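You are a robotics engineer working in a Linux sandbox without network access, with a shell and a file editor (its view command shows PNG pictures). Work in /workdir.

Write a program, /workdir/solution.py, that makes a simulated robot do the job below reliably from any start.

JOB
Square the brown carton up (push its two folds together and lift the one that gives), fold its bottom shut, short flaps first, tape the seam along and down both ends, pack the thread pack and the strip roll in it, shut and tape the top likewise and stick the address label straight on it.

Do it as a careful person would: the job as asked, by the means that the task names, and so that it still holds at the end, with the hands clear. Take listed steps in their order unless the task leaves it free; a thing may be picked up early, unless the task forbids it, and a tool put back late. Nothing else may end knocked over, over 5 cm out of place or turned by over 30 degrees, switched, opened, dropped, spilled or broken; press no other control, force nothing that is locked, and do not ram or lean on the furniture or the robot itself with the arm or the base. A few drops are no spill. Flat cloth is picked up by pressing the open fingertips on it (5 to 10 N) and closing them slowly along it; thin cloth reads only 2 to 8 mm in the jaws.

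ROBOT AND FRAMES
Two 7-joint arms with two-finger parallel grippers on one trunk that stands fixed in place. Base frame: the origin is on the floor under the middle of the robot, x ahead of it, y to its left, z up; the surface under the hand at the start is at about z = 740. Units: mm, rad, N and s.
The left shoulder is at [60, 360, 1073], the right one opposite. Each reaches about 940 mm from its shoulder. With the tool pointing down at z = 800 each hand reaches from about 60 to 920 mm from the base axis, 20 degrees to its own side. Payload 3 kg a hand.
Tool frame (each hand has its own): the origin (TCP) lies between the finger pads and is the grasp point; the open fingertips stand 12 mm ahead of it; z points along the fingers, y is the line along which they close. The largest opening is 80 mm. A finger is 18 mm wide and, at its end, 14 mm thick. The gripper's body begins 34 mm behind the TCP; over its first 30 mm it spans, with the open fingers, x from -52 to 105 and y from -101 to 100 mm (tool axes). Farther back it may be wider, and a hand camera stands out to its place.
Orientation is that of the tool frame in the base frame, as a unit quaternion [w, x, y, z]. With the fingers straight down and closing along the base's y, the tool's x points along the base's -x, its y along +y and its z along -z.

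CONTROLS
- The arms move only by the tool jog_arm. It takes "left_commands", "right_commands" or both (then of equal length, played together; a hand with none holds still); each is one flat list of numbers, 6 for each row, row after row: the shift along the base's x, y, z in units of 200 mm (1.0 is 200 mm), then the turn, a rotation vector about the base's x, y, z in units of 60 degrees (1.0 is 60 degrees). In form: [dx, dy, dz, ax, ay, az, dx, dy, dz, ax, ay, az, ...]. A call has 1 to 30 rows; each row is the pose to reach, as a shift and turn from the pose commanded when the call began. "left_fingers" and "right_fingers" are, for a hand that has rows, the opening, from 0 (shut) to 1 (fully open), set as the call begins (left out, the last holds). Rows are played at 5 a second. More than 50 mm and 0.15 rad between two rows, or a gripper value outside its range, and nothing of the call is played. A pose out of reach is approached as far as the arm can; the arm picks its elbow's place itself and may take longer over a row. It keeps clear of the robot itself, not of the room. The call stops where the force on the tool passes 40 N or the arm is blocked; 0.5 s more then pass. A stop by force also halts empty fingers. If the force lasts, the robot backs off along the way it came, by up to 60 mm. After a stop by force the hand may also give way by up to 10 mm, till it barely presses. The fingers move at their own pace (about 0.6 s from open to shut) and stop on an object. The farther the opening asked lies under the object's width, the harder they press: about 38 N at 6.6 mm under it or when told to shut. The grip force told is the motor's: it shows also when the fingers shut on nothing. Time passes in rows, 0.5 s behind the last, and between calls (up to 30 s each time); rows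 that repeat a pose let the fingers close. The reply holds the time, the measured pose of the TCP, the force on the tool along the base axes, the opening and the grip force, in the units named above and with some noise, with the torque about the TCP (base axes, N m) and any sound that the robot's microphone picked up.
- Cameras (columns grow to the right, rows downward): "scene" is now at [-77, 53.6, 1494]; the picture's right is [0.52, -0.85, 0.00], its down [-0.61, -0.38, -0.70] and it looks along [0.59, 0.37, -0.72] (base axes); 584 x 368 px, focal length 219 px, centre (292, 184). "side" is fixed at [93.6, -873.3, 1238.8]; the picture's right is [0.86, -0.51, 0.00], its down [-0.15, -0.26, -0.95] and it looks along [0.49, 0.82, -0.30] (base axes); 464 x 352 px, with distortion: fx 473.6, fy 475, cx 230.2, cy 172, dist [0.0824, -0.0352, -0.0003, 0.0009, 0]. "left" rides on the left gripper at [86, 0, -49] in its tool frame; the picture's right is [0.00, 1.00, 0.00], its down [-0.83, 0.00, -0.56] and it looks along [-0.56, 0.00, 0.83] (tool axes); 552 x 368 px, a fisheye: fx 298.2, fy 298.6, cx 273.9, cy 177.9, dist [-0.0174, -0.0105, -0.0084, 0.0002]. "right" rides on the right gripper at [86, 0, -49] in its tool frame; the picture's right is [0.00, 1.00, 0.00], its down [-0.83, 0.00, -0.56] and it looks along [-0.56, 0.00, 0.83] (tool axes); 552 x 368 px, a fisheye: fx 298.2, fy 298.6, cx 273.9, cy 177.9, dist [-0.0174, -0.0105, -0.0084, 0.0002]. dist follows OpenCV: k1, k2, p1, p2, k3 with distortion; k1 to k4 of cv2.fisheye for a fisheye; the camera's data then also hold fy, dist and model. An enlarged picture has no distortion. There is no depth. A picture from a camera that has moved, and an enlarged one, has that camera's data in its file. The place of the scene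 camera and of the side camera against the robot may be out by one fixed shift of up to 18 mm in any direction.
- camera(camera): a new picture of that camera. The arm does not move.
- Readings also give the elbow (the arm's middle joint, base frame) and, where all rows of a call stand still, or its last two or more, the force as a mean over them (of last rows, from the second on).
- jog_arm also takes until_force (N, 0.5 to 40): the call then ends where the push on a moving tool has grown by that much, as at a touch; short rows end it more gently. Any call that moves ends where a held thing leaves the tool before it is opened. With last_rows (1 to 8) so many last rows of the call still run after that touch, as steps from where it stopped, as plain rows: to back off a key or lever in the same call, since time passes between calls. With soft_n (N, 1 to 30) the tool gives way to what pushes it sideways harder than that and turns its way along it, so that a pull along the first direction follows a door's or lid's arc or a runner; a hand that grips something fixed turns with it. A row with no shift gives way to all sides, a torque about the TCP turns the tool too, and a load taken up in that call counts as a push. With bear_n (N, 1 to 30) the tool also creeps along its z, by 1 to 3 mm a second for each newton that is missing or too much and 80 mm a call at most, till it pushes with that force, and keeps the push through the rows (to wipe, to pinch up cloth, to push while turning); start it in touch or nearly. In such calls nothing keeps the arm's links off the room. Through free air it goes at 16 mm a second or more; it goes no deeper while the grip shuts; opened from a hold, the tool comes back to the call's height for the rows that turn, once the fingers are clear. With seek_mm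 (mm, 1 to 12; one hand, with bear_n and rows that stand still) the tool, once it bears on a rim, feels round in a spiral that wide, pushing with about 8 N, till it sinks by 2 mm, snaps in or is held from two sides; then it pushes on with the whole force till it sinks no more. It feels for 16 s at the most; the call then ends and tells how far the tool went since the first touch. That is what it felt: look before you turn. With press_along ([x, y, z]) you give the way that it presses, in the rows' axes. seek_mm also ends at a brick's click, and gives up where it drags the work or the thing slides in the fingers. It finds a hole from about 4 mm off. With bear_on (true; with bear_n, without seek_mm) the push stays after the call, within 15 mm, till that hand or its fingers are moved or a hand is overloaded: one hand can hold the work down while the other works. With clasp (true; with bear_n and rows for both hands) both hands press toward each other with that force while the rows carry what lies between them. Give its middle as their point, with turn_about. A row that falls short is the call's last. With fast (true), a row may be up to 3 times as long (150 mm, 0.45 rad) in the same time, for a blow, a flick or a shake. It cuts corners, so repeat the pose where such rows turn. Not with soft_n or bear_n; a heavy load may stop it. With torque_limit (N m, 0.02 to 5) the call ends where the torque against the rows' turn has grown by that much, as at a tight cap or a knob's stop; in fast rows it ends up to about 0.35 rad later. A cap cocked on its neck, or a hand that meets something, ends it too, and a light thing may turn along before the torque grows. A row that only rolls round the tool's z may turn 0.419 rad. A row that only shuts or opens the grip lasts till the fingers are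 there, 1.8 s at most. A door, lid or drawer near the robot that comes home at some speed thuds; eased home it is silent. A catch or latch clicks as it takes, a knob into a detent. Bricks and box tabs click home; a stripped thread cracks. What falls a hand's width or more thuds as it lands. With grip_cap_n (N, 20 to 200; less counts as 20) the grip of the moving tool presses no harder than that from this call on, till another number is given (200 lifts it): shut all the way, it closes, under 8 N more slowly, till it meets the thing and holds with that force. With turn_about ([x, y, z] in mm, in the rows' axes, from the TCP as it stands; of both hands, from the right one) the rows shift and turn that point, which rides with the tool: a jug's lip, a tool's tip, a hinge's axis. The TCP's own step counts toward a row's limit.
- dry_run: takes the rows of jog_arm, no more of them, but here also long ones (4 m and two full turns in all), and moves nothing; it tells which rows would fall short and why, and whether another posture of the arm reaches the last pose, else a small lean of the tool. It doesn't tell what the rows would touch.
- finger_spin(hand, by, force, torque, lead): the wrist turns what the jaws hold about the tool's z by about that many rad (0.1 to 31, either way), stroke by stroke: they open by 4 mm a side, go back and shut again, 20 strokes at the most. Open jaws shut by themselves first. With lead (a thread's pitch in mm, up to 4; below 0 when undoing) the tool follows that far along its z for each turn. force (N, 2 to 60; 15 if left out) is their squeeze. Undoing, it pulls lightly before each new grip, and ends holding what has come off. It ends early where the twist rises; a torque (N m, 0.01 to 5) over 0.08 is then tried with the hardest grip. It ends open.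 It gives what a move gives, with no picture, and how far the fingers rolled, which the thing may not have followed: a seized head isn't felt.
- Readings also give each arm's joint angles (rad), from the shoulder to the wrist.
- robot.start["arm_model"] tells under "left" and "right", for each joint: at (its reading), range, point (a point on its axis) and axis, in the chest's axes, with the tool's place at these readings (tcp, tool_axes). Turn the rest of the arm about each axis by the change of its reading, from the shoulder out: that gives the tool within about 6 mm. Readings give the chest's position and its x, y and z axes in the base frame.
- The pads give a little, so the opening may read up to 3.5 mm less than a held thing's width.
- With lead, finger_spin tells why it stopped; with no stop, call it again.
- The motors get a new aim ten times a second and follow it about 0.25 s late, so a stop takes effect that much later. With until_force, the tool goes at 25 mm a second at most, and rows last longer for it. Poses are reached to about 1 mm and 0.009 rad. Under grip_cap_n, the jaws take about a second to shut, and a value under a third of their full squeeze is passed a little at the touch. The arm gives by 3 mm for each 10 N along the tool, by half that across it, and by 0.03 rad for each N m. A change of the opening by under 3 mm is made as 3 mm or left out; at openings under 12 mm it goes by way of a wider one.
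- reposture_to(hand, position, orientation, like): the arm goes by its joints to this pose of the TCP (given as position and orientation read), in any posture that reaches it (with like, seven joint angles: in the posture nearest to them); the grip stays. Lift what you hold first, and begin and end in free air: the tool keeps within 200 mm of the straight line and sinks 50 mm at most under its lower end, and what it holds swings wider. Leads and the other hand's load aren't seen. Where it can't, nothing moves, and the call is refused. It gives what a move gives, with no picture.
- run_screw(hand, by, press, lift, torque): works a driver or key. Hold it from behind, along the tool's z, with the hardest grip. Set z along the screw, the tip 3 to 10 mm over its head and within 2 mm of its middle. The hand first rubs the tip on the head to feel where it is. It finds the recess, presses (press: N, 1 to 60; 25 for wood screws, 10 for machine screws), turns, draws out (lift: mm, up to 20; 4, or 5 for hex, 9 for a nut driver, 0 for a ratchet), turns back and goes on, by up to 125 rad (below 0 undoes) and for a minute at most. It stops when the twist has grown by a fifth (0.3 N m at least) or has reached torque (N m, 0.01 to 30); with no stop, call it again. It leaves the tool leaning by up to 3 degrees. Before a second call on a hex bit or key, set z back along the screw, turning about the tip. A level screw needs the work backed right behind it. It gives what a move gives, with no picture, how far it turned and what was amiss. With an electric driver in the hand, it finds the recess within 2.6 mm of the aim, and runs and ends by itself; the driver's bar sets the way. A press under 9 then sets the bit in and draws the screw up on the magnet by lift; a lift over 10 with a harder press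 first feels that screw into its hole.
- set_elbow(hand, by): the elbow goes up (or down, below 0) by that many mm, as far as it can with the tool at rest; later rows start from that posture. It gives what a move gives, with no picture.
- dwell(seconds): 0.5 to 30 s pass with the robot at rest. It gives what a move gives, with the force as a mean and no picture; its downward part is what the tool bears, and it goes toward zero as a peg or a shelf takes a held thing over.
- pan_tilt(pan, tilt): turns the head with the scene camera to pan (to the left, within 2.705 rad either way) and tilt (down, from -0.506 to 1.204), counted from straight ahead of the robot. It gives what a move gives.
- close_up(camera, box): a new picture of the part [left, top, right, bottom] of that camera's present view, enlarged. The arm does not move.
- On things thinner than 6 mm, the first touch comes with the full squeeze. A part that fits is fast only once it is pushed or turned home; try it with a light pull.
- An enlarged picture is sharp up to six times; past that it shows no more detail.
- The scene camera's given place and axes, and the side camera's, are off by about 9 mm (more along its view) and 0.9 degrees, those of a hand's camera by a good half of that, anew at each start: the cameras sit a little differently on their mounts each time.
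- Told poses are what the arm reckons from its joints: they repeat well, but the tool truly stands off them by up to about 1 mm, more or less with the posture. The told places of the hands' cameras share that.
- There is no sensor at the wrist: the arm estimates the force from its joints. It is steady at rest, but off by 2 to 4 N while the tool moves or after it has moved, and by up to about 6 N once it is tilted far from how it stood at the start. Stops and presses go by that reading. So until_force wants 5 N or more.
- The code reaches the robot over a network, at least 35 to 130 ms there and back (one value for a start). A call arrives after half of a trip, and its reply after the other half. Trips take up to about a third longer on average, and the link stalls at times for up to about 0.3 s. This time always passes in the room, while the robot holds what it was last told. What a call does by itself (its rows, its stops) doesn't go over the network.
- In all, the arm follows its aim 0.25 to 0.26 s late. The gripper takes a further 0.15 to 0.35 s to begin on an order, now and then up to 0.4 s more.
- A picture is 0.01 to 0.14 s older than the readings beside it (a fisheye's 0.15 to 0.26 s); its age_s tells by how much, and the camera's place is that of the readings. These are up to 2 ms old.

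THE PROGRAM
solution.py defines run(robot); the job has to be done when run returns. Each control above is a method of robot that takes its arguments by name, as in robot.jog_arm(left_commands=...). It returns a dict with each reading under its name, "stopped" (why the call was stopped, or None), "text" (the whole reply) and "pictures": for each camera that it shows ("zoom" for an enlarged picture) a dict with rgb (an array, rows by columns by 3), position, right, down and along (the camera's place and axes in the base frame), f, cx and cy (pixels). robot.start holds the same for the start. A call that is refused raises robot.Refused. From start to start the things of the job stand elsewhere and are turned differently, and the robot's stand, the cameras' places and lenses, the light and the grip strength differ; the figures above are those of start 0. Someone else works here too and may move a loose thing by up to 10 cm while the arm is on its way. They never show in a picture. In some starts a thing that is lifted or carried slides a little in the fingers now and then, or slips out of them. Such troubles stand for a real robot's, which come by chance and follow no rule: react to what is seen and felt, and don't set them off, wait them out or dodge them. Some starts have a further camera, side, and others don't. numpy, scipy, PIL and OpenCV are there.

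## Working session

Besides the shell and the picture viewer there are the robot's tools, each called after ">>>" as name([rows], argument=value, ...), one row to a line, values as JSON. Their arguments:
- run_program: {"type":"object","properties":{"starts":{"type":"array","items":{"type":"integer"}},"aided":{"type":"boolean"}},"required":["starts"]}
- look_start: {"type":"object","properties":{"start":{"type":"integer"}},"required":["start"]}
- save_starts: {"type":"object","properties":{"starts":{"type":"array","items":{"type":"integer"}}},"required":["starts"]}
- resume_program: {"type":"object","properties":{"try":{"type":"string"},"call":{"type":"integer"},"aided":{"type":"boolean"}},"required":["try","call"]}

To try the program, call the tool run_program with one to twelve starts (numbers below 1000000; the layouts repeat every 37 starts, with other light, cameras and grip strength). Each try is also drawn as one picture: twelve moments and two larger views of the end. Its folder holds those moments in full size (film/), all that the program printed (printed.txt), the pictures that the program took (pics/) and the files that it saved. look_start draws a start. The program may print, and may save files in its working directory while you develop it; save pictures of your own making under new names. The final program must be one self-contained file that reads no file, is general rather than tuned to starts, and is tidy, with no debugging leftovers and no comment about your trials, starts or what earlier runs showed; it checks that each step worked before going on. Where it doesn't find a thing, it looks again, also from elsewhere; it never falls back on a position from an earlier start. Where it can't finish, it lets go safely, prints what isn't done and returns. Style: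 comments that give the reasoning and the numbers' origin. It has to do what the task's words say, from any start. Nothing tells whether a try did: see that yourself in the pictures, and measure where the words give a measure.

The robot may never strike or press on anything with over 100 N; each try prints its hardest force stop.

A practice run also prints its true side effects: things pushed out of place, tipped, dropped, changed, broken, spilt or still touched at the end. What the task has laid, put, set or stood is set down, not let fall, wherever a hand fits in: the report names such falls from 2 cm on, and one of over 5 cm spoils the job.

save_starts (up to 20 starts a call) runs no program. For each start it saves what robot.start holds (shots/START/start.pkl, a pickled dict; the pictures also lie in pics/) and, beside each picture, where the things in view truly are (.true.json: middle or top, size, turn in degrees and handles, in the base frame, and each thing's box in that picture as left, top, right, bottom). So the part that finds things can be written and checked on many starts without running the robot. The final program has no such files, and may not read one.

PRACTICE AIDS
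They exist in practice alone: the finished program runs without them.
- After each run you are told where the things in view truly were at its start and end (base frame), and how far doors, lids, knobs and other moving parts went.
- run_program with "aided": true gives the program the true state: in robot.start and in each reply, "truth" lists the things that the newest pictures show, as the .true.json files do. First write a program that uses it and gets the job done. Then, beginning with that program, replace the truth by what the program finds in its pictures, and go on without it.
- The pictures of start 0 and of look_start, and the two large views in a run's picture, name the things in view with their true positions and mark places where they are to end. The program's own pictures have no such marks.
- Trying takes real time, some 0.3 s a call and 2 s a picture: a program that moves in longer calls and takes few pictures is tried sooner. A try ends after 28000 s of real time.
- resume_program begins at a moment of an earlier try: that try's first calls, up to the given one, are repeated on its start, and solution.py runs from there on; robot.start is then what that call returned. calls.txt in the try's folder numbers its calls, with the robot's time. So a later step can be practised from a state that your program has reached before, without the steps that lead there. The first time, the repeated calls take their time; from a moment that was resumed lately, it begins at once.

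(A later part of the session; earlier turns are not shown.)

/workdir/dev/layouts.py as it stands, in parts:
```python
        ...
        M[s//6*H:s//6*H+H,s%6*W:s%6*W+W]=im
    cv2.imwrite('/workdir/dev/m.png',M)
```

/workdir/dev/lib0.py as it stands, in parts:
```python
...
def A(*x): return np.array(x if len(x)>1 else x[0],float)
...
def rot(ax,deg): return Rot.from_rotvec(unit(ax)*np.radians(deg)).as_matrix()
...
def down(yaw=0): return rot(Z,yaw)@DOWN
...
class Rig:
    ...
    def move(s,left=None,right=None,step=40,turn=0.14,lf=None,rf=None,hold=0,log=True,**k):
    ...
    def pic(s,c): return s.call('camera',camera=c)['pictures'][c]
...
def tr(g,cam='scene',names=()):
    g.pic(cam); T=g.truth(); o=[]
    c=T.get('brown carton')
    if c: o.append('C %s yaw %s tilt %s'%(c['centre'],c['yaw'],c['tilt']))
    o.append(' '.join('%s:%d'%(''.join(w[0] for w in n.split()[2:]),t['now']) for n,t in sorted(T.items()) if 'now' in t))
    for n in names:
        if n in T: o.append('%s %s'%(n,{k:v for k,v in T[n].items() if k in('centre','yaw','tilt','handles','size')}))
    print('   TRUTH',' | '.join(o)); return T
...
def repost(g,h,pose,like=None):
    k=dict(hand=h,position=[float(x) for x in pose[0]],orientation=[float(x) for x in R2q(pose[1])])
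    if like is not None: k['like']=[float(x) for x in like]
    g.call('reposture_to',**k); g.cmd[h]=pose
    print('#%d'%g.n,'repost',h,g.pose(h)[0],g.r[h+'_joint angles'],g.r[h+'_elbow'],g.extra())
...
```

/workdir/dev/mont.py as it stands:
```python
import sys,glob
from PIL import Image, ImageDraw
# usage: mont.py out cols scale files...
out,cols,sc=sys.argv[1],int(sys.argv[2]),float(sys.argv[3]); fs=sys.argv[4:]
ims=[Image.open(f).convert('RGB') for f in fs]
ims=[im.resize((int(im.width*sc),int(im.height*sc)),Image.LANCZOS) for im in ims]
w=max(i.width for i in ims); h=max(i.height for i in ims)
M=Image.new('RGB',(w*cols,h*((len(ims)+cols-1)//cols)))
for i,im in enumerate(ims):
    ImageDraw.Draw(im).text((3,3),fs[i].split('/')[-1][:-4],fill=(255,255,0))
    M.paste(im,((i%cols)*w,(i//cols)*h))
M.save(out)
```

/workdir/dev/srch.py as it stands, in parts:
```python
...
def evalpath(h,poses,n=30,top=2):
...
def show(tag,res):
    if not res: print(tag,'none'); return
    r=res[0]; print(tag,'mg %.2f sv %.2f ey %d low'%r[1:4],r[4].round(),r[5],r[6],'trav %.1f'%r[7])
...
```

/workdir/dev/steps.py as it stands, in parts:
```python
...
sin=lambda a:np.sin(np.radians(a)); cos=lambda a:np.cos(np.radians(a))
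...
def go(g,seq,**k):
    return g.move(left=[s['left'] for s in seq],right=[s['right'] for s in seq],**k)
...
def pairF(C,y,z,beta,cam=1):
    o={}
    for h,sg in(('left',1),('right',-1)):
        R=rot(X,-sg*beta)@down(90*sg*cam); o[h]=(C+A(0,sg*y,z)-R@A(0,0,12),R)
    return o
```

```bash
cd /workdir; cat runs/033_start5/printed.txt | head -24
```

```text
#2 repost right [ 499.9 -150.2 1059.8] [0.438, -0.166, 0.007, 2.288, -0.002, 1.019, -1.127] [86.0, -347.0, 1397.9] 
#3 183.3 r [ 561.4   -0.7 1009.8] err [-0.3  0.3 -0.2] F [-1.4 -1.1  0.5] op 30.0 ey -271.0 
#4 184.7 r [561.8  -0.9 958.5] err [0.1 0.1 0.5] F [-1.5  0.1  1.6] op 30.0 ey -262.2 
#5 186.7 r [561.6  -0.7 958.2] err [-0.1  0.3  0.2] F [-2.   0.1  1.3] op 3.3 ey -262.2 
   TRUTH C [418.0, 0.0, 856.0] yaw -90.0 tilt 90 | bbf:0 btf:0 bw:91 fbf:0 ftf:0 lbf:44 ltf:0 lw:88 rbf:44 rtf:0 rw:88
#7 191.3 r [490.  -72.9 959.1] err [ 0.  -0.2  0.1] F [ 0.9 -0.9  1.5] op 3.3 ey -303.1 
   TRUTH C [492.0, 71.0, 857.0] yaw 180.0 tilt 90 | bbf:0 btf:0 bw:91 fbf:0 ftf:0 lbf:44 ltf:0 lw:88 rbf:44 rtf:0 rw:88
#9 193.4 r [490.  -72.9 959.1] err [ 0.  -0.2  0.1] F [ 0.9 -0.8  1.6] op 30.3 ey -303.1 
   TRUTH C [492.0, 70.0, 856.0] yaw 180.0 tilt 90 | bbf:0 btf:0 bw:91 fbf:0 ftf:0 lbf:44 ltf:0 lw:88 rbf:44 rtf:0 rw:88
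#11 195.4 r [ 490.  -200.1 1050.1] err [ 0.  -0.1  0.1] F [0.8 0.7 1.2] op 30.3 ey -368.0 
   TRUTH C [492.0, 70.0, 856.0] yaw 180.0 tilt 90 | bbf:0 btf:0 bw:91 fbf:0 ftf:0 lbf:44 ltf:0 lw:88 rbf:44 rtf:0 rw:88
#13 repost right [ 489.8 -212.1  998.6] [0.023, -0.014, -0.086, 2.506, 1.306, 1.333, 0.674] [138.0, -365.0, 1389.8] 
#14 199.4 l [489.5 119.8 969.6] err [-0.5 -0.5  1. ] F [-1.4 -2.4  1.4] op 40.0 ey 345.0 
#14 199.4 r [ 489.6 -121.9  969.1] err [-0.4  0.4  0.5] F [ 0.8 -1.   1.1] op 40.4 ey -342.1 
   TRUTH C [492.0, 70.0, 856.0] yaw 180.0 tilt 90 | bbf:0 btf:0 bw:91 fbf:0 ftf:0 lbf:44 ltf:0 lw:88 rbf:44 rtf:0 rw:88
RESUME 15
#16 202.3 l [489.9  85.5 967. ] err [-0.1 -0.3 -0.1] F [-2.7 -2.2  0. ] op 40.0 ey 337.0 
#16 202.3 r [489.7 -87.8 967.5] err [-0.3 -0.   0.4] F [-1.1 -1.3  1.3] op 40.4 ey -333.0 
   TRUTH C [492.0, 70.0, 856.0] yaw 180.0 tilt 90 | bbf:1 btf:0 bw:91 fbf:1 ftf:0 lbf:44 ltf:0 lw:88 rbf:44 rtf:0 rw:88
#18 204.1 l [491.3  82.  966.9] err [1.3 5.8 0.3] F [-2.4 10.8  1.3] op 40.0 ey 336.0 
#18 204.1 r [491.3 -84.3 967. ] err [ 1.3 -6.1  0.4] F [ -0.1 -13.3   1. ] op 40.4 ey -332.1 
   TRUTH C [491.0, 71.0, 856.0] yaw 180.0 tilt 90 | bbf:3 btf:0 bw:90 fbf:3 ftf:0 lbf:44 ltf:0 lw:89 rbf:44 rtf:0 rw:89
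#20 205.8 l [493.5  82.1 965.1] err [ 3.5 15.3  0.6] F [-2.8 29.4  2.7] op 40.0 ey 336.1 
#20 205.8 r [493.2 -83.7 965.5] err [  3.2 -14.9   1. ] F [  0.5 -31.3   4.1] op 40.4 ey -332.1 
```

```bash
cd /workdir; cat >> dev/steps.py <<'E'
def pairV(C,y,z):
    """inner finger's inner-face corner at y, z from the rim's centre; hands open 80"""
    return {h:(C+A(0,sg*(y+40),z+12),down(0)) for h,sg in(('left',1),('right',-1))}
E
cat > solution.py <<'E'
import sys,time; sys.path.insert(0,'/workdir/dev')
from steps import *
def run(robot):
    g=Rig(robot)
    try:
        C=A(490,0,904.5)
        go(g,[pairF(C,200,90,85)],log=False,lf=80,rf=80)
        P=pairV(C,140,110)
        repost(g,'right',P['right'],[0.3,0,0,2.3,0,1,0.3]); repost(g,'left',P['left'],[-0.3,0,0,2.3,0,1,-0.3])
        go(g,[pairV(C,130,40)],step=20); tr(g); g.pic('side'); print('RESUME',g.n)
        for y,z in((110,40),(95,38),(82,33),(82,20),(82,8),(82,0),(82,-8),(82,-14),(82,-20),(82,-26)):
            st=go(g,[pairV(C,y,z)],step=4,hold=2); tr(g)
            if st: break
        g.pic('side'); g.pic('left')
        go(g,[pairV(C,82,30)],step=10,hold=2); tr(g)
    except Fail as e: print('FAIL',e)
E
```

```text
(no output)
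```

>>> resume_program(try="032_start5", call=57, aided=true)

```text
start 5: the program ran to its end; ended at 149 s after 30 calls; force stops 0; side effects: none; picture: runs/034_start5/film.png
truly, at the start (base frame, mm): brown carton middle [635.0, 34.0, 742.0], turned -87.0 degrees; thread pack middle [660.0, 242.0, 765.0], turned -135.0 degrees; brown carton inside top [595.0, 32.0, 813.0], turned -87.0 degrees; strip roll middle [649.0, 352.0, 765.0], turned -31.0 degrees; address label middle [835.0, 250.0, 815.0], turned -98.0 degrees; brown carton back wall middle [643.0, -106.0, 751.0], turned to 178.0 degrees (shut 90.0, open 0.0); brown carton right wall middle [644.0, -136.0, 744.0], turned to 2.0 degrees (shut 90.0, open 0.0); brown carton back bottom flap middle [562.0, -111.0, 751.0], turned to 0.0 degrees (shut 90.0, open 0.0); brown carton back top flap middle [724.0, -101.0, 751.0], turned to 0.0 degrees (shut 90.0, open 0.0); brown carton right bottom flap middle [567.0, -140.0, 744.0], turned to -0.0 degrees (shut 90.0, open 0.0); brown carton right top flap middle [722.0, -132.0, 744.0], turned to -0.0 degrees (shut 90.0, open 0.0); brown carton front bottom flap middle [554.0, 29.0, 742.0], turned to 0.0 degrees (shut 90.0, open 0.0); brown carton front top flap middle [716.0, 38.0, 742.0], turned to 0.0 degrees (shut 90.0, open 0.0); brown carton left wall middle [633.0, 64.0, 748.0], turned to 2.0 degrees (shut 90.0, open 0.0); brown carton left bottom flap middle [556.0, 59.0, 748.0], turned to 0.0 degrees (shut 90.0, open 0.0); brown carton left top flap middle [710.0, 68.0, 748.0], turned to 0.0 degrees (shut 90.0, open 0.0)
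truly, at the end (base frame, mm): brown carton middle [418.0, -1.0, 856.0], turned -90.0 degrees; thread pack middle [660.0, 242.0, 765.0], turned -135.0 degrees; brown carton inside top [490.0, -2.0, 896.0], turned -90.0 degrees; strip roll middle [649.0, 352.0, 765.0], turned -31.0 degrees; address label middle [835.0, 250.0, 815.0], turned -98.0 degrees; brown carton right bottom flap middle [490.0, -71.0, 912.0], turned to 67.2 degrees (shut 90.0, open 0.0); brown carton left bottom flap middle [490.0, 66.0, 909.0], turned to 72.8 degrees (shut 90.0, open 0.0); brown carton right wall middle [490.0, -104.0, 856.0], turned to 89.5 degrees (shut 90.0, open 0.0); brown carton left wall middle [490.0, 100.0, 856.0], turned to 89.5 degrees (shut 90.0, open 0.0); brown carton back bottom flap middle [562.0, -3.0, 938.0], turned to 0.2 degrees (shut 90.0, open 0.0); brown carton front bottom flap middle [418.0, -1.0, 938.0], turned to 0.1 degrees (shut 90.0, open 0.0); brown carton back wall middle [562.0, -3.0, 856.0], turned to 90.5 degrees (shut 90.0, open 0.0); brown carton left top flap middle [490.0, 100.0, 779.0], turned to 0.1 degrees (shut 90.0, open 0.0); brown carton right top flap middle [490.0, -104.0, 779.0], turned to -0.0 degrees (shut 90.0, open 0.0); brown carton back top flap middle [562.0, -3.0, 775.0], turned to 0.8 degrees (shut 90.0, open 0.0); brown carton front top flap middle [419.0, -1.0, 775.0], turned to 0.2 degrees (shut 90.0, open 0.0)
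truly, parts that move: brown carton back wall turns from 90 (shut) to 0 (open) degrees: 178 at the start, 89.5 to 178 on the way, 90.5 at the end; brown carton right wall turns from 90 (shut) to 0 (open) degrees: 2 at the start, 2 to 90.5 on the way, 89.5 at the end; brown carton back bottom flap turns from 90 (shut) to 0 (open) degrees: 0 at the start, 0 to 0.2 on the way, 0.2 at the end; brown carton back top flap turns from 90 (shut) to 0 (open) degrees: 0 at the start, 0 to 1.2 on the way, 0.8 at the end; brown carton right bottom flap turns from 90 (shut) to 0 (open) degrees: -0 at the start, -0 to 126.5 on the way, 67.2 at the end; brown carton right top flap turns from 90 (shut) to 0 (open) degrees: -0 at the start, -0 to -0 on the way, -0 at the end; brown carton front bottom flap turns from 90 (shut) to 0 (open) degrees: 0 at the start, 0 to 0.1 on the way, 0.1 at the end; brown carton front top flap turns from 90 (shut) to 0 (open) degrees: 0 at the start, -0.3 to 0.5 on the way, 0.2 at the end
857.0] yaw -90.0 tilt 90 | bbf:0 btf:0 bw:89 fbf:0 ftf:0 lbf:38 ltf:0 lw:90 rbf:43 rtf:0 rw:90
#13 136.4 l [490.9 121.2 939.2] err [ 0.9 -0.8  2.7] F [-0.1  0.6  6.5] op 80.0 ey 321.9 
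#13 136.4 r [ 490.9 -120.9  938.9] err [0.9 1.1 2.4] F [0.6 1.4 5.8] op 79.6 ey -316.1 
   TRUTH C [419.0, -3.0, 856.0] yaw -90.0 tilt 90 | bbf:0 btf:0 bw:89 fbf:0 ftf:0 lbf:49 ltf:0 lw:90 rbf:54 rtf:0 rw:90
#15 138.2 l [490.7 120.2 927.5] err [ 0.7 -1.8  3. ] F [-1.4 -2.2  6.3] op 80.0 ey 323.0 
#15 138.2 r [ 490.5 -119.9  928.1] err [0.5 2.1 3.6] F [1.5 2.  7.8] op 80.0 ey -312.9 
   TRUTH C [419.0, -3.0, 856.0] yaw -90.0 tilt 90 | bbf:0 btf:0 bw:89 fbf:0 ftf:0 lbf:64 ltf:0 lw:90 rbf:66 rtf:0 rw:90
#17 139.7 l [491.  119.8 919.5] err [ 1.  -2.2  3. ] F [-0.9 -3.5  7.4] op 80.0 ey 324.0 
#17 139.7 r [ 490.5 -120.1  920.2] err [0.5 1.9 3.7] F [-0.8  1.7  6.1] op 80.0 ey -311.0 
   TRUTH C [419.0, -3.0, 856.0] yaw -90.0 tilt 90 | bbf:0 btf:0 bw:89 fbf:0 ftf:0 lbf:76 ltf:0 lw:90 rbf:76 rtf:0 rw:90
#19 141.3 l [491.1 119.4 912. ] err [ 1.1 -2.6  3.5] F [-0.2 -4.3  8.4] op 80.0 ey 325.2 
#19 141.3 r [ 490.4 -119.4  912. ] err [0.4 2.6 3.5] F [1.7 3.5 4.5] op 80.0 ey -308.7 
   TRUTH C [419.0, -3.0, 856.0] yaw -90.0 tilt 90 | bbf:0 btf:0 bw:89 fbf:0 ftf:0 lbf:89 ltf:0 lw:90 rbf:88 rtf:0 rw:90
#21 142.8 l [490.9 119.9 906.4] err [ 0.9 -2.1  3.9] F [ 1.2 -3.8  9.2] op 80.0 ey 326.0 
#21 142.8 r [ 490.3 -119.5  905.9] err [0.3 2.5 3.4] F [1.5 3.4 7.8] op 80.0 ey -307.8 
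   TRUTH C [419.0, -3.0, 856.0] yaw -90.0 tilt 90 | bbf:0 btf:0 bw:89 fbf:0 ftf:0 lbf:106 ltf:0 lw:90 rbf:100 rtf:0 rw:90
#23 144.4 l [491.5 121.1 900.8] err [ 1.5 -0.9  4.3] F [ 0.5  0.  11.3] op 80.0 ey 327.0 
#23 144.4 r [ 490.8 -120.6  900.6] err [0.8 1.4 4.1] F [-0.2 -2.1  8.2] op 79.5 ey -306.8 
   TRUTH C [419.0, -3.0, 856.0] yaw -90.0 tilt 90 | bbf:0 btf:1 bw:89 fbf:0 ftf:0 lbf:122 ltf:0 lw:90 rbf:113 rtf:0 rw:90
#25 145.9 l [490.7 120.  893.2] err [ 0.7 -2.   2.7] F [-0.8 -2.4  4.5] op 80.0 ey 327.0 
#25 145.9 r [ 490.4 -121.   893.9] err [0.4 1.  3.4] F [ 0.4 -1.2  6.7] op 79.6 ey -305.0 
   TRUTH C [419.0, -3.0, 856.0] yaw -90.0 tilt 90 | bbf:0 btf:0 bw:89 fbf:0 ftf:0 lbf:136 ltf:0 lw:90 rbf:126 rtf:0 rw:90
#29 148.6 l [489.5 122.2 946.7] err [-0.5  0.2  0.2] F [-0.1  1.1 -0.3] op 80.0 ey 320.9 
#29 148.6 r [ 489.9 -122.3  946.4] err [-0.1 -0.3 -0.1] F [ 0.2 -1.8  0.9] op 79.6 ey -318.0 
   TRUTH C [418.0, -1.0, 856.0] yaw -90.0 tilt 90 | bbf:0 btf:0 bw:90 fbf:0 ftf:0 lbf:72 ltf:0 lw:89 rbf:67 rtf:0 rw:89
```

```bash
cd /workdir; cat runs/034_start5/printed.txt | head -20; python3 dev/mont.py dev/m.png 2 1.3 $(ls runs/034_start5/pics/*.png | tail -4)
```

```text
#2 repost right [ 490.3 -180.1 1026.6] [0.337, -0.188, 0.059, 2.403, 0.01, 0.927, 0.391] [79.0, -348.0, 1399.1] 
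#3 repost left [ 489.6  180.  1026.8] [-0.187, -0.225, 0.571, 2.405, 0.148, 0.932, 0.284] [65.0, 316.0, 1397.0] 
#4 128.3 l [489.7 170.5 956.4] err [-0.3  0.5 -0.1] F [ 1.7 -0.2  1.2] op 80.0 ey 322.0 
#4 128.3 r [ 489.9 -170.4  956.6] err [-0.1 -0.4  0.1] F [ 1.1 -0.4  1.8] op 79.6 ey -333.0 
   TRUTH C [418.0, 0.0, 856.0] yaw -90.0 tilt 90 | bbf:0 btf:0 bw:90 fbf:0 ftf:0 lbf:0 ltf:0 lw:89 rbf:0 rtf:0 rw:89
RESUME 6
#7 130.6 l [489.4 150.4 956.3] err [-0.6  0.4 -0.2] F [1.  2.4 0.9] op 79.6 ey 321.0 
#7 130.6 r [ 490.4 -150.   956.4] err [ 0.4  0.  -0.1] F [ 0.  -1.4  0.5] op 79.3 ey -328.1 
   TRUTH C [418.0, 0.0, 856.0] yaw -90.0 tilt 90 | bbf:0 btf:0 bw:90 fbf:0 ftf:0 lbf:9 ltf:0 lw:89 rbf:9 rtf:0 rw:89
#9 132.5 l [490.3 137.2 954.2] err [ 0.3  2.2 -0.3] F [ 1.7  7.1 -1.1] op 79.2 ey 321.0 
#9 132.5 r [ 490.3 -136.7  954.3] err [ 0.3 -1.7 -0.2] F [-0.7 -5.8  0.8] op 78.8 ey -324.2 
   TRUTH C [418.0, -1.0, 857.0] yaw -90.0 tilt 90 | bbf:0 btf:0 bw:90 fbf:0 ftf:0 lbf:23 ltf:0 lw:90 rbf:26 rtf:0 rw:90
#11 134.5 l [490.1 123.8 949.6] err [0.1 1.8 0.1] F [1.1 6.5 0.9] op 79.2 ey 320.8 
#11 134.5 r [ 490.1 -123.4  949.6] err [ 0.1 -1.4  0.1] F [-0.1 -6.   1. ] op 78.8 ey -318.9 
   TRUTH C [418.0, -3.0, 857.0] yaw -90.0 tilt 90 | bbf:0 btf:0 bw:89 fbf:0 ftf:0 lbf:38 ltf:0 lw:90 rbf:43 rtf:0 rw:90
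#13 136.4 l [490.9 121.2 939.2] err [ 0.9 -0.8  2.7] F [-0.1  0.6  6.5] op 80.0 ey 321.9 
#13 136.4 r [ 490.9 -120.9  938.9] err [0.9 1.1 2.4] F [0.6 1.4 5.8] op 79.6 ey -316.1 
   TRUTH C [419.0, -3.0, 856.0] yaw -90.0 tilt 90 | bbf:0 btf:0 bw:89 fbf:0 ftf:0 lbf:49 ltf:0 lw:90 rbf:54 rtf:0 rw:90
#15 138.2 l [490.7 120.2 927.5] err [ 0.7 -1.8  3. ] F [-1.4 -2.2  6.3] op 80.0 ey 323.0 
#15 138.2 r [ 490.5 -119.9  928.1] err [0.5 2.1 3.6] F [1.5 2.  7.8] op 80.0 ey -312.9 
```

View /workdir/dev/m.png

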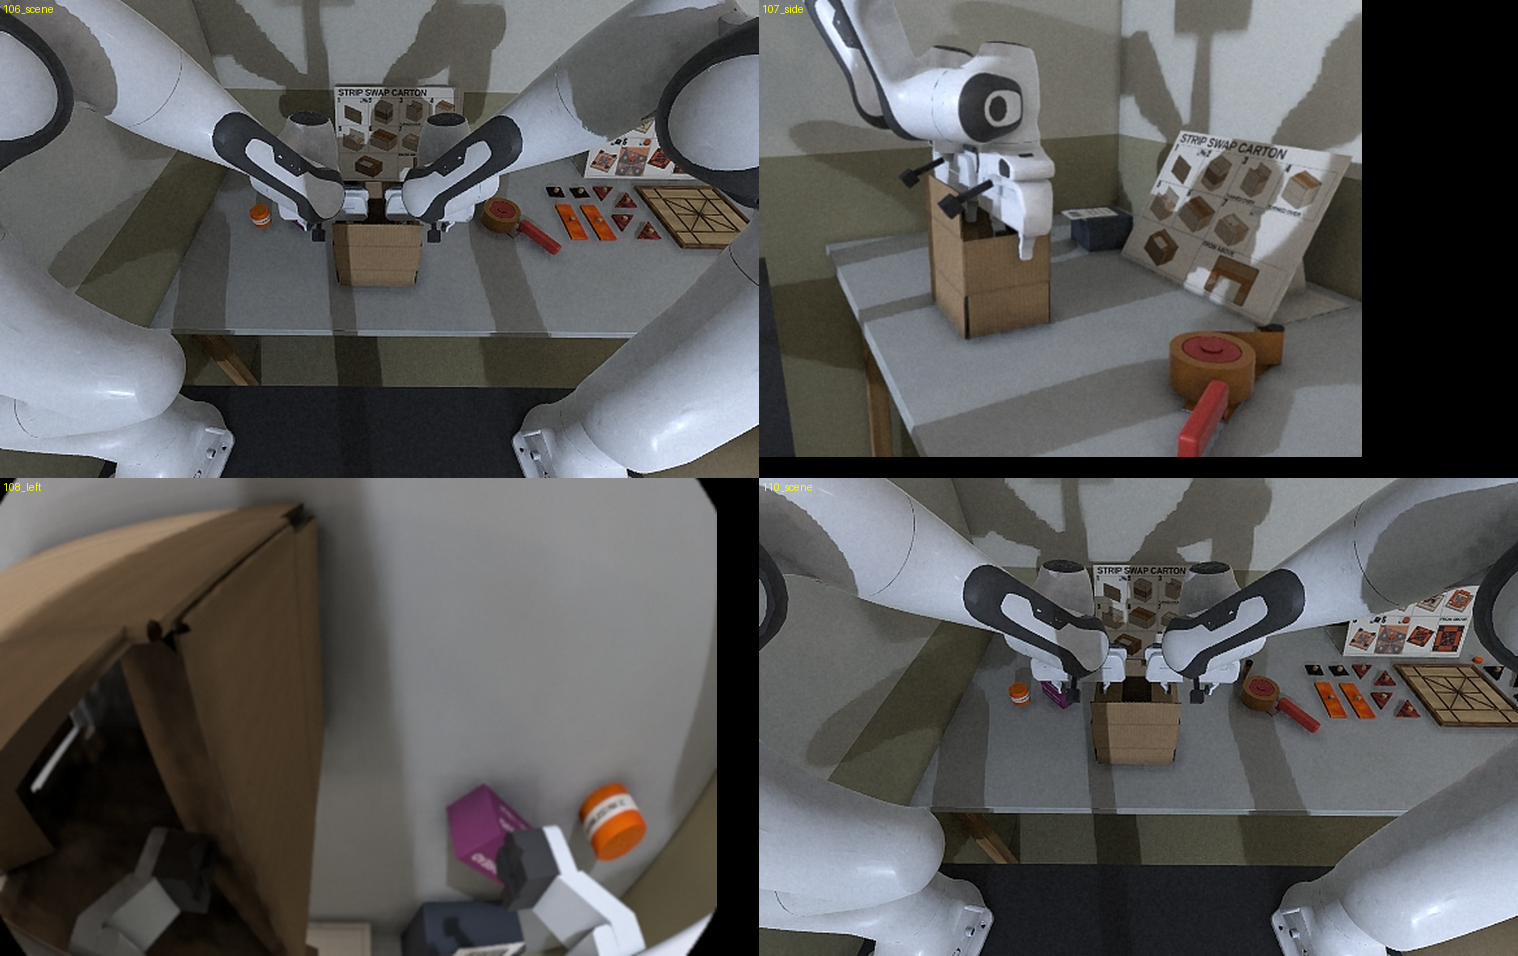

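```bash
cd /workdir; cat > solution.py <<'E'
import sys,time; sys.path.insert(0,'/workdir/dev')
from steps import *
def run(robot):
    g=Rig(robot)
    try:
        C=A(490,-1,904.5)
        go(g,[pairV(C,80,10),pairV(C,80,-10),pairV(C,82,-26)],step=5,hold=2); tr(g)
        for y,z in((84,-30),(86,-33),(89,-35),(92,-36),(95,-36)):
            st=go(g,[pairV(C,y,z)],step=3,hold=2,until_force=14); tr(g)
            if st: break
        go(g,[pairV(C,82,-15),pairV(C,82,30)],step=10,hold=2); tr(g)
    except Fail as e: print('FAIL',e)
E
tail -2 runs/034_start5/calls.txt
```

```text
86 148.6 s jog_arm
87 148.7 s camera
```

>>> resume_program(try="034_start5", call=87, aided=true)

```text
start 5: the program ran to its end; ended at 163 s after 14 calls; force stops 0; side effects: none; picture: runs/035_start5/film.png
truly, at the start (base frame, mm): brown carton middle [635.0, 34.0, 742.0], turned -87.0 degrees; thread pack middle [660.0, 242.0, 765.0], turned -135.0 degrees; brown carton inside top [595.0, 32.0, 813.0], turned -87.0 degrees; strip roll middle [649.0, 352.0, 765.0], turned -31.0 degrees; address label middle [835.0, 250.0, 815.0], turned -98.0 degrees; brown carton back wall middle [643.0, -106.0, 751.0], turned to 178.0 degrees (shut 90.0, open 0.0); brown carton right wall middle [644.0, -136.0, 744.0], turned to 2.0 degrees (shut 90.0, open 0.0); brown carton back bottom flap middle [562.0, -111.0, 751.0], turned to 0.0 degrees (shut 90.0, open 0.0); brown carton back top flap middle [724.0, -101.0, 751.0], turned to 0.0 degrees (shut 90.0, open 0.0); brown carton right bottom flap middle [567.0, -140.0, 744.0], turned to -0.0 degrees (shut 90.0, open 0.0); brown carton right top flap middle [722.0, -132.0, 744.0], turned to -0.0 degrees (shut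 90.0, open 0.0); brown carton front bottom flap middle [554.0, 29.0, 742.0], turned to 0.0 degrees (shut 90.0, open 0.0); brown carton front top flap middle [716.0, 38.0, 742.0], turned to 0.0 degrees (shut 90.0, open 0.0); brown carton left wall middle [633.0, 64.0, 748.0], turned to 2.0 degrees (shut 90.0, open 0.0); brown carton left bottom flap middle [556.0, 59.0, 748.0], turned to 0.0 degrees (shut 90.0, open 0.0); brown carton left top flap middle [710.0, 68.0, 748.0], turned to 0.0 degrees (shut 90.0, open 0.0)
truly, at the end (base frame, mm): brown carton middle [418.0, -2.0, 856.0], turned -89.0 degrees; thread pack middle [660.0, 242.0, 765.0], turned -135.0 degrees; brown carton inside top [490.0, -1.0, 896.0], turned -89.0 degrees; strip roll middle [649.0, 352.0, 765.0], turned -31.0 degrees; brown carton right bottom flap middle [491.0, -68.0, 895.0], turned to 94.7 degrees (shut 90.0, open 0.0); brown carton left bottom flap middle [489.0, 65.0, 893.0], turned to 97.7 degrees (shut 90.0, open 0.0); brown carton left wall middle [489.0, 100.0, 856.0], turned to 89.4 degrees (shut 90.0, open 0.0); brown carton right wall middle [491.0, -104.0, 856.0], turned to 89.4 degrees (shut 90.0, open 0.0); brown carton back bottom flap middle [561.0, -2.0, 938.0], turned to 0.2 degrees (shut 90.0, open 0.0); brown carton front bottom flap middle [418.0, -2.0, 938.0], turned to 0.1 degrees (shut 90.0, open 0.0); brown carton back wall middle [562.0, -2.0, 856.0], turned to 90.6 degrees (shut 90.0, open 0.0); brown carton left top flap middle [489.0, 100.0, 779.0], turned to 0.1 degrees (shut 90.0, open 0.0); brown carton right top flap middle [491.0, -104.0, 779.0], turned to -0.0 degrees (shut 90.0, open 0.0); brown carton back top flap middle [561.0, -2.0, 775.0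], turned to 0.4 degrees (shut 90.0, open 0.0); brown carton front top flap middle [418.0, -2.0, 775.0], turned to 0.8 degrees (shut 90.0, open 0.0); red tape gun middle [636.0, -409.0, 769.0], turned 35.0 degrees
truly, parts that move: brown carton back wall turns from 90 (shut) to 0 (open) degrees: 178 at the start, 89.9 to 178 on the way, 90.6 at the end; brown carton right wall turns from 90 (shut) to 0 (open) degrees: 2 at the start, 2 to 90.1 on the way, 89.4 at the end; brown carton back bottom flap turns from 90 (shut) to 0 (open) degrees: 0 at the start, 0 to 0.2 on the way, 0.2 at the end; brown carton back top flap turns from 90 (shut) to 0 (open) degrees: 0 at the start, 0 to 1.2 on the way, 0.4 at the end; brown carton right bottom flap turns from 90 (shut) to 0 (open) degrees: -0 at the start, -0 to 165.6 on the way, 94.7 at the end; brown carton right top flap turns from 90 (shut) to 0 (open) degrees: -0 at the start, -0 to -0 on the way, -0 at the end; brown carton front bottom flap turns from 90 (shut) to 0 (open) degrees: 0 at the start, 0 to 0.1 on the way, 0.1 at the end; brown carton front top flap turns from 90 (shut) to 0 (open) degrees: 0 at the start, -0.3 to 0.8 on the way, 0.8 at the end
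#1 152.3 l [491.  119.9 892.8] err [ 1.  -1.1  2.3] F [-0.8 -0.4  5.9] op 80.0 ey 327.0 
#1 152.3 r [ 490.5 -122.8  892.7] err [0.5 0.2 2.2] F [-0.5  0.1  5.2] op 79.6 ey -304.9 
   TRUTH C [418.0, -1.0, 856.0] yaw -90.0 tilt 90 | bbf:0 btf:0 bw:90 fbf:0 ftf:0 lbf:135 ltf:0 lw:89 rbf:131 rtf:0 rw:89
#3 153.9 l [490.9 121.6 888.7] err [ 0.9 -1.4  2.2] F [-0.8 -1.3  5.4] op 80.0 ey 326.9 
#3 153.9 r [ 490.3 -124.2  888.6] err [0.3 0.8 2.1] F [2.  3.6 4.4] op 80.0 ey -305.0 
   TRUTH C [418.0, -1.0, 856.0] yaw -90.0 tilt 90 | bbf:0 btf:0 bw:90 fbf:0 ftf:0 lbf:143 ltf:0 lw:89 rbf:139 rtf:0 rw:89
#5 155.4 l [491.1 123.4 884.8] err [ 1.1 -1.6  1.3] F [ 0.  -1.6  4. ] op 80.0 ey 327.8 
#5 155.4 r [ 490.3 -126.2  885. ] err [0.3 0.8 1.5] F [1.6 1.8 5.2] op 80.0 ey -303.9 
   TRUTH C [418.0, -1.0, 856.0] yaw -90.0 tilt 90 | bbf:0 btf:0 bw:90 fbf:0 ftf:0 lbf:150 ltf:0 lw:89 rbf:146 rtf:0 rw:89
#7 157.0 l [490.8 126.5 882.8] err [ 0.8 -1.5  1.3] F [ 3.  -3.3  4.2] op 80.0 ey 327.8 
#7 157.0 r [ 490.3 -128.9  883.2] err [0.3 1.1 1.7] F [-0.1  2.5  5.7] op 80.0 ey -304.9 
   TRUTH C [418.0, -1.0, 856.0] yaw -90.0 tilt 90 | bbf:0 btf:0 bw:90 fbf:0 ftf:0 lbf:157 ltf:0 lw:89 rbf:153 rtf:0 rw:89
#9 158.6 l [490.5 129.9 881.3] err [ 0.5 -1.1  0.8] F [ 0.3 -3.7  2.7] op 80.0 ey 329.1 
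#9 158.6 r [ 489.9 -131.6  881.6] err [-0.1  1.4  1.1] F [0.1 2.2 3.1] op 80.0 ey -304.9 
   TRUTH C [418.0, -1.0, 856.0] yaw -90.0 tilt 90 | bbf:0 btf:0 bw:90 fbf:0 ftf:0 lbf:164 ltf:0 lw:89 rbf:159 rtf:0 rw:89
#11 159.9 l [490.6 132.6 880.5] err [ 0.6 -1.4  0. ] F [ 0.9 -4.2  1.4] op 80.0 ey 328.9 
#11 159.9 r [ 490.  -135.   880.6] err [0.  1.  0.1] F [1.2 2.5 1.4] op 80.0 ey -306.0 
   TRUTH C [418.0, -1.0, 856.0] yaw -90.0 tilt 90 | bbf:0 btf:0 bw:90 fbf:0 ftf:0 lbf:169 ltf:0 lw:89 rbf:165 rtf:0 rw:89
#13 162.7 l [490.2 120.4 946.4] err [ 0.2 -0.6 -0.1] F [-0.6 -0.2 -0.6] op 80.0 ey 320.9 
#13 162.7 r [ 490.  -122.7  947.1] err [0.  0.3 0.6] F [-0.2 -0.7 -0.1] op 79.6 ey -318.0 
   TRUTH C [418.0, -2.0, 856.0] yaw -89.0 tilt 90 | bbf:0 btf:0 bw:90 fbf:0 ftf:0 lbf:97 ltf:0 lw:89 rbf:94 rtf:0 rw:89
```

```bash
cd /workdir/dev; cat > t2.py <<'E'
from srch import *
from multiprocessing import Pool
def gp(roller,T,psi):
    a=-Z*np.cos(np.radians(psi))-T*np.sin(np.radians(psi)); c=np.cross(Z,T); b=np.cross(c,a)
    return roller-178*a+37.5*b, np.column_stack([-a,b,-c])
def job(a):
    cx,cy,top,yawT,p0,p1=a; T=rot(Z,yawT)@X; C=A(cx,cy,top)
    P=[gp(C-116*T-55*Z,T,p0),gp(C-116*T+12*Z,T,p0),gp(C-60*T+12*Z,T,-10),gp(C+60*T+12*Z,T,30),gp(C+116*T+12*Z,T,p1),gp(C+116*T-55*Z,T,p1)]
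    return evalpath('right',P,n=20)
J=[(cx,cy,top,yaw,-45,70) for cx,cy in((500,0),(560,0),(520,-80)) for top in(904,835) for yaw in(180,90,-90,135,-135)]
for j,r in zip(J,Pool(2).map(job,J)): show(str(j),r)
E
timeout 550 python3 t2.py
```

```text
(500, 0, 904, 180, -45, 70) mg 0.00 sv 0.31 ey 463 low [840. 890.] [ 0.49  1.02 -0.4   1.29  2.    1.57  1.71] [ 1.01 -0.06 -0.25  3.    2.33  1.43 -1.09] trav 2.9
(500, 0, 904, 90, -45, 70) mg 0.08 sv 0.35 ey 376 low [840. 890.] [ 0.07 -0.01  0.27  2.92 -2.78  1.35  0.71] [ 0.73  0.93  0.61  1.57 -2.21  1.58 -2.07] trav 2.9
(500, 0, 904, -90, -45, 70) none
(500, 0, 904, 135, -45, 70) none
(500, 0, 904, -135, -45, 70) none
(500, 0, 835, 180, -45, 70) mg 0.04 sv 0.30 ey 387 low [771. 821.] [ 0.51  1.18 -0.45  1.19  2.09  1.6   1.67] [ 1.19  0.32 -0.4   2.92  2.37  1.71 -1.18] trav 2.9
(500, 0, 835, 90, -45, 70) mg 0.08 sv 0.33 ey 387 low [771. 821.] [ 0.84  0.33 -0.4   2.84 -2.68  1.52  0.9 ] [ 1.24  0.98 -0.07  1.45 -1.82  1.29 -1.89] trav 2.9
(500, 0, 835, -90, -45, 70) none
(500, 0, 835, 135, -45, 70) none
(500, 0, 835, -135, -45, 70) none
(560, 0, 904, 180, -45, 70) mg 0.12 sv 0.14 ey 423 low [840. 869.] [ 0.36  1.3  -0.36  0.77  1.99  1.49  1.91] [ 0.93  0.04 -0.3   2.88  2.19  1.44 -1.03] trav 3.0
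(560, 0, 904, 90, -45, 70) mg 0.01 sv 0.39 ey 374 low [840. 890.] [ 0.21  0.1   0.06  2.74 -2.85  1.29  0.7 ] [ 0.82  0.94  0.38  1.42 -2.14  1.39 -2.07] trav 2.9
(560, 0, 904, -90, -45, 70) none
(560, 0, 904, 135, -45, 70) none
(560, 0, 904, -135, -45, 70) none
(560, 0, 835, 180, -45, 70) none
(560, 0, 835, 90, -45, 70) mg 0.19 sv 0.24 ey 194 low [771. 821.] [ 1.51  0.77 -0.98  2.63 -2.55  1.18  1.28] [ 1.67  1.33 -0.93  1.32 -1.13  0.74 -1.96] trav 3.3
(560, 0, 835, -90, -45, 70) none
(560, 0, 835, 135, -45, 70) none
(560, 0, 835, -135, -45, 70) none
(520, -80, 904, 180, -45, 70) none
(520, -80, 904, 90, -45, 70) none
(520, -80, 904, -90, -45, 70) none
(520, -80, 904, 135, -45, 70) none
(520, -80, 904, -135, -45, 70) none
(520, -80, 835, 180, -45, 70) none
(520, -80, 835, 90, -45, 70) none
(520, -80, 835, -90, -45, 70) none
(520, -80, 835, 135, -45, 70) none
(520, -80, 835, -135, -45, 70) none
```

```bash
cd /workdir; tail -1 runs/035_start5/calls.txt; cat > solution.py <<'E'
import sys,time; sys.path.insert(0,'/workdir/dev')
from steps import *
def run(robot):
    g=Rig(robot)
    try:
        C=A(490,-1,904.5)
        go(g,[pairV(C,82,90),pairV(C,200,130)],log=False)
        g.move(right=(A(561.7,-1,1030),down(90)),rf=30,log=False)
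        g.move(right=(A(561.7,-1,955),down(90)),step=15,log=False)
        g.move(right=(None,None),rf=0,hold=4,log=False)
        g.move(right=[(A(490-a/3,-1,955.5)+rot(Z,a)@A(71.7,0,0),down(90+a)) for a in range(-10,-91,-10)],hold=1,log=False)
        g.move(right=(None,None),rf=30,hold=3,log=False); tr(g)
        C=A(520,-1,902)
        g.move(right=[(A(520,-73,1020),None),(A(520,-200,1050),None)],log=False)
        for h in('left','right'): repost(g,h,pairF(C,200,90,70)[h],[0.1,0.4,0,2.4,1.6,1.3,0.3])
        go(g,[pairF(C,110,60,70)],lf=40,rf=40,log=False)
        for a in(0,20,40,55,70,80,88,92):
            r=np.interp(a,[30,80],[58,42])
            st=go(g,[pairF(C,71.75-r*sin(a)+2*cos(a),r*cos(a)+2*sin(a)+9*sin(70)*np.interp(a,[10,40],[0,1]),70)],step=4,hold=2); tr(g)
            if st: break
        g.pic('side')
        go(g,[pairF(C,45,45,70),pairF(C,100,70,70),pairF(C,200,120,70)],step=15,log=False); tr(g)
        repost(g,'left',(A(460,0,1030),down(0)),[-0.3,0,0,2.3,0,1,-0.3])
        g.move(left=(A(455,-1,980),down(0)),lf=60,log=False)
        for z in(950,935,925,918,914,911):
            g.move(left=(A(455,-1,z),down(0)),step=4,hold=2); tr(g)
        g.pic('side'); print('RESUME',g.n)
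    except Fail as e: print('FAIL',e)
E
```

```text
101 162.8 s camera
```

>>> resume_program(try="035_start5", call=101, aided=true)

```text
start 5: the program ran to its end; ended at 220 s after 45 calls; force stops 0; side effects: swap carton back bottom is still touched; swap carton front bottom is still touched; picture: runs/036_start5/film.png
truly, at the start (base frame, mm): brown carton middle [635.0, 34.0, 742.0], turned -87.0 degrees; thread pack middle [660.0, 242.0, 765.0], turned -135.0 degrees; brown carton inside top [595.0, 32.0, 813.0], turned -87.0 degrees; strip roll middle [649.0, 352.0, 765.0], turned -31.0 degrees; address label middle [835.0, 250.0, 815.0], turned -98.0 degrees; brown carton back wall middle [643.0, -106.0, 751.0], turned to 178.0 degrees (shut 90.0, open 0.0); brown carton right wall middle [644.0, -136.0, 744.0], turned to 2.0 degrees (shut 90.0, open 0.0); brown carton back bottom flap middle [562.0, -111.0, 751.0], turned to 0.0 degrees (shut 90.0, open 0.0); brown carton back top flap middle [724.0, -101.0, 751.0], turned to 0.0 degrees (shut 90.0, open 0.0); brown carton right bottom flap middle [567.0, -140.0, 744.0], turned to -0.0 degrees (shut 90.0, open 0.0); brown carton right top flap middle [722.0, -132.0, 744.0], turned to -0.0 degrees (shut 90.0, open 0.0); brown carton front bottom flap middle [554.0, 29.0, 742.0], turned to 0.0 degrees (shut 90.0, open 0.0); brown carton front top flap middle [716.0, 38.0, 742.0], turned to 0.0 degrees (shut 90.0, open 0.0); brown carton left wall middle [633.0, 64.0, 748.0], turned to 2.0 degrees (shut 90.0, open 0.0); brown carton left bottom flap middle [556.0, 59.0, 748.0], turned to 0.0 degrees (shut 90.0, open 0.0); brown carton left top flap middle [710.0, 68.0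, 748.0], turned to 0.0 degrees (shut 90.0, open 0.0)
truly, at the end (base frame, mm): brown carton middle [523.0, 70.0, 856.0], turned -180.0 degrees; thread pack middle [660.0, 242.0, 765.0], turned -135.0 degrees; brown carton inside top [523.0, -2.0, 896.0], turned -180.0 degrees; strip roll middle [649.0, 352.0, 765.0], turned -31.0 degrees; address label middle [835.0, 250.0, 815.0], turned -98.0 degrees; brown carton right bottom flap middle [456.0, -2.0, 895.0], turned to 94.6 degrees (shut 90.0, open 0.0); brown carton right wall middle [420.0, -2.0, 856.0], turned to 88.9 degrees (shut 90.0, open 0.0); brown carton back bottom flap middle [521.0, -38.0, 902.0], turned to 89.9 degrees (shut 90.0, open 0.0); brown carton front bottom flap middle [523.0, 34.0, 902.0], turned to 89.8 degrees (shut 90.0, open 0.0); brown carton back wall middle [521.0, -74.0, 856.0], turned to 91.1 degrees (shut 90.0, open 0.0); brown carton left bottom flap middle [589.0, -1.0, 894.0], turned to 97.6 degrees (shut 90.0, open 0.0); brown carton right top flap middle [420.0, -2.0, 779.0], turned to -0.0 degrees (shut 90.0, open 0.0); brown carton back top flap middle [521.0, -73.0, 775.0], turned to 0.4 degrees (shut 90.0, open 0.0); brown carton front top flap middle [523.0, 70.0, 775.0], turned to 0.7 degrees (shut 90.0, open 0.0); brown carton left wall middle [624.0, -2.0, 856.0], turned to 88.9 degrees (shut 90.0, open 0.0); brown carton left top flap middle [624.0, -2.0, 779.0], turned to 0.1 degrees (shut 90.0, open 0.0)
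truly, parts that move: brown carton back wall turns from 90 (shut) to 0 (open) degrees: 178 at the start, 90.5 to 178 on the way, 91.1 at the end; brown carton right wall turns from 90 (shut) to 0 (open) degrees: 2 at the start, 2 to 89.5 on the way, 88.9 at the end; brown carton back bottom flap turns from 90 (shut) to 0 (open) degrees: 0 at the start, -0.3 to 89.9 on the way, 89.9 at the end; brown carton back top flap turns from 90 (shut) to 0 (open) degrees: 0 at the start, 0 to 0.9 on the way, 0.4 at the end; brown carton right bottom flap turns from 90 (shut) to 0 (open) degrees: -0 at the start, -0 to 165.6 on the way, 94.6 at the end; brown carton right top flap turns from 90 (shut) to 0 (open) degrees: -0 at the start, -0 to -0 on the way, -0 at the end; brown carton front bottom flap turns from 90 (shut) to 0 (open) degrees: 0 at the start, 0 to 89.8 on the way, 89.8 at the end; brown carton front top flap turns from 90 (shut) to 0 (open) degrees: 0 at the start, 0 to 1 on the way, 0.7 at the end
 tilt 90 | bbf:65 btf:0 bw:90 fbf:65 ftf:1 lbf:97 ltf:0 lw:89 rbf:94 rtf:0 rw:89
#22 198.5 l [521.   41.6 926.1] err [1.  0.6 2.3] F [-2.8 -2.1  9.3] op 40.0 ey 306.0 
#22 198.5 r [520.  -43.8 926.1] err [ 0.  -0.8  2.3] F [ 0.2 -1.1  6.9] op 40.4 ey -291.9 
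   TRUTH C [523.0, 71.0, 856.0] yaw -180.0 tilt 90 | bbf:74 btf:0 bw:90 fbf:75 ftf:1 lbf:97 ltf:0 lw:89 rbf:94 rtf:0 rw:89
#24 200.0 l [520.2  40.2 920.5] err [0.2 0.1 2.5] F [-2.1 -2.9  6.6] op 40.0 ey 305.3 
#24 200.0 r [520.  -41.8 920.5] err [0.  0.3 2.5] F [ 0.1 -0.6  6.8] op 40.4 ey -290.1 
   TRUTH C [523.0, 71.0, 856.0] yaw -180.0 tilt 90 | bbf:83 btf:0 bw:90 fbf:84 ftf:1 lbf:97 ltf:0 lw:89 rbf:94 rtf:0 rw:89
#26 201.4 l [519.9  40.  917.5] err [-0.1  0.   2.4] F [-1.2 -2.8  6.4] op 40.0 ey 304.0 
#26 201.4 r [520.1 -41.4 917.6] err [0.1 0.6 2.5] F [ 0.5 -1.8  6. ] op 40.4 ey -288.8 
   TRUTH C [523.0, 71.0, 856.0] yaw -180.0 tilt 90 | bbf:87 btf:0 bw:90 fbf:88 ftf:1 lbf:97 ltf:0 lw:89 rbf:94 rtf:0 rw:89
   TRUTH C [523.0, 70.0, 856.0] yaw -180.0 tilt 90 | bbf:45 btf:0 bw:91 fbf:46 ftf:1 lbf:97 ltf:0 lw:89 rbf:94 rtf:0 rw:89
#31 repost left [ 459.7   -0.3 1030.2] [0.476, 0.017, 0.26, 2.159, -0.007, 0.97, 0.74] [126.2, 301.8, 1388.1] 
#33 211.8 l [455.3  -1.5 951.2] err [ 0.3 -0.5  1.2] F [ 1.5 -0.4  4.3] op 60.0 ey 286.0 
   TRUTH C [523.0, 70.0, 856.0] yaw -180.0 tilt 90 | bbf:51 btf:0 bw:91 fbf:50 ftf:1 lbf:97 ltf:0 lw:89 rbf:94 rtf:0 rw:89
#35 213.7 l [455.3  -1.5 937.8] err [ 0.3 -0.5  2.8] F [-0.2  0.8  6.5] op 59.8 ey 282.1 
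   TRUTH C [523.0, 70.0, 856.0] yaw -180.0 tilt 90 | bbf:63 btf:0 bw:91 fbf:62 ftf:0 lbf:97 ltf:0 lw:89 rbf:94 rtf:0 rw:89
#37 215.5 l [455.3  -1.8 928.7] err [ 0.3 -0.8  3.7] F [ 1.4 -0.1  8.8] op 59.7 ey 280.0 
   TRUTH C [523.0, 70.0, 856.0] yaw -180.0 tilt 90 | bbf:73 btf:0 bw:91 fbf:73 ftf:0 lbf:97 ltf:0 lw:89 rbf:94 rtf:0 rw:89
#39 217.0 l [455.4  -1.5 922.5] err [ 0.4 -0.5  4.5] F [ 1.3  0.8 11. ] op 59.4 ey 278.0 
   TRUTH C [523.0, 70.0, 856.0] yaw -180.0 tilt 90 | bbf:81 btf:0 bw:91 fbf:81 ftf:0 lbf:97 ltf:0 lw:88 rbf:94 rtf:0 rw:88
#41 218.4 l [455.3  -1.5 919.3] err [ 0.3 -0.5  5.3] F [0.6 0.3 9.9] op 59.2 ey 277.0 
   TRUTH C [523.0, 70.0, 856.0] yaw -180.0 tilt 90 | bbf:85 btf:0 bw:91 fbf:85 ftf:0 lbf:97 ltf:0 lw:88 rbf:94 rtf:0 rw:88
#43 219.7 l [455.5  -1.5 916.4] err [ 0.5 -0.5  5.4] F [-0.1  1.7 11.7] op 58.8 ey 276.1 
   TRUTH C [523.0, 70.0, 856.0] yaw -180.0 tilt 90 | bbf:89 btf:0 bw:91 fbf:89 ftf:0 lbf:97 ltf:0 lw:88 rbf:94 rtf:0 rw:88
RESUME 45
```

```bash
cd /workdir; cat runs/036_start5/printed.txt | head -26; python3 dev/mont.py dev/m.png 2 1.3 $(ls runs/036_start5/pics/*side.png | tail -2)
```

```text
   TRUTH C [523.0, 70.0, 856.0] yaw 180.0 tilt 90 | bbf:0 btf:0 bw:90 fbf:0 ftf:0 lbf:97 ltf:0 lw:89 rbf:94 rtf:0 rw:89
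#9 repost left [519.7 210.2 996.6] [0.106, 0.066, -0.161, 2.412, 1.319, 1.34, 0.682] [162.9, 362.0, 1383.0] 
#10 repost right [ 520.1 -211.9  996.4] [0.307, 0.077, -0.372, 2.407, 1.321, 1.36, 0.679] [165.1, -358.1, 1382.1] 
#12 188.5 l [519.8  84.5 964.3] err [-0.2  0.5  0.2] F [-1.7 -1.   2.5] op 40.0 ey 325.9 
#12 188.5 r [520.  -86.4 964.4] err [ 0.  -0.4  0.3] F [ 0.7 -1.3  0.5] op 40.4 ey -317.0 
   TRUTH C [523.0, 71.0, 856.0] yaw -180.0 tilt 90 | bbf:2 btf:0 bw:91 fbf:2 ftf:0 lbf:97 ltf:0 lw:89 rbf:94 rtf:0 rw:89
#14 190.7 l [520.6  66.5 964.1] err [ 0.6  2.4 -0. ] F [-2.8  3.4  0.9] op 40.0 ey 321.0 
#14 190.7 r [521.  -68.4 964.5] err [ 1.  -2.3  0.4] F [-0.3 -4.1  2.3] op 40.4 ey -311.9 
   TRUTH C [523.0, 71.0, 856.0] yaw -180.0 tilt 90 | bbf:17 btf:0 bw:91 fbf:17 ftf:0 lbf:97 ltf:0 lw:89 rbf:94 rtf:0 rw:89
#16 192.8 l [520.9  52.2 957.9] err [0.9 3.9 0.1] F [-0.5  6.5  0. ] op 40.0 ey 315.8 
#16 192.8 r [520.4 -53.9 957.1] err [ 0.4 -3.6 -0.7] F [-0.1 -7.6  2.1] op 40.4 ey -305.2 
   TRUTH C [523.0, 70.0, 856.0] yaw -180.0 tilt 90 | bbf:35 btf:0 bw:91 fbf:33 ftf:0 lbf:97 ltf:0 lw:89 rbf:94 rtf:0 rw:89
#18 194.8 l [520.5  42.4 947.7] err [0.5 0.2 2.8] F [-2.  -1.8  8.8] op 40.0 ey 311.2 
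#18 194.8 r [520.4 -44.7 948. ] err [ 0.4 -0.5  3.1] F [2.6 0.7 7.6] op 40.2 ey -299.0 
   TRUTH C [523.0, 70.0, 856.0] yaw -180.0 tilt 90 | bbf:49 btf:0 bw:90 fbf:49 ftf:0 lbf:97 ltf:0 lw:89 rbf:94 rtf:0 rw:89
#20 196.7 l [520.4  41.9 934.1] err [0.4 1.7 2.2] F [-0.9  1.   7.2] op 40.0 ey 308.2 
#20 196.7 r [520.7 -42.9 933.5] err [ 0.7 -0.7  1.6] F [-1.1 -1.8  8. ] op 40.4 ey -294.0 
   TRUTH C [523.0, 71.0, 856.0] yaw -180.0 tilt 90 | bbf:65 btf:0 bw:90 fbf:65 ftf:1 lbf:97 ltf:0 lw:89 rbf:94 rtf:0 rw:89
#22 198.5 l [521.   41.6 926.1] err [1.  0.6 2.3] F [-2.8 -2.1  9.3] op 40.0 ey 306.0 
#22 198.5 r [520.  -43.8 926.1] err [ 0.  -0.8  2.3] F [ 0.2 -1.1  6.9] op 40.4 ey -291.9 
   TRUTH C [523.0, 71.0, 856.0] yaw -180.0 tilt 90 | bbf:74 btf:0 bw:90 fbf:75 ftf:1 lbf:97 ltf:0 lw:89 rbf:94 rtf:0 rw:89
#24 200.0 l [520.2  40.2 920.5] err [0.2 0.1 2.5] F [-2.1 -2.9  6.6] op 40.0 ey 305.3 
#24 200.0 r [520.  -41.8 920.5] err [0.  0.3 2.5] F [ 0.1 -0.6  6.8] op 40.4 ey -290.1 
   TRUTH C [523.0, 71.0, 856.0] yaw -180.0 tilt 90 | bbf:83 btf:0 bw:90 fbf:84 ftf:1 lbf:97 ltf:0 lw:89 rbf:94 rtf:0 rw:89
#26 201.4 l [519.9  40.  917.5] err [-0.1  0.   2.4] F [-1.2 -2.8  6.4] op 40.0 ey 304.0 
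#26 201.4 r [520.1 -41.4 917.6] err [0.1 0.6 2.5] F [ 0.5 -1.8  6. ] op 40.4 ey -288.8 
```

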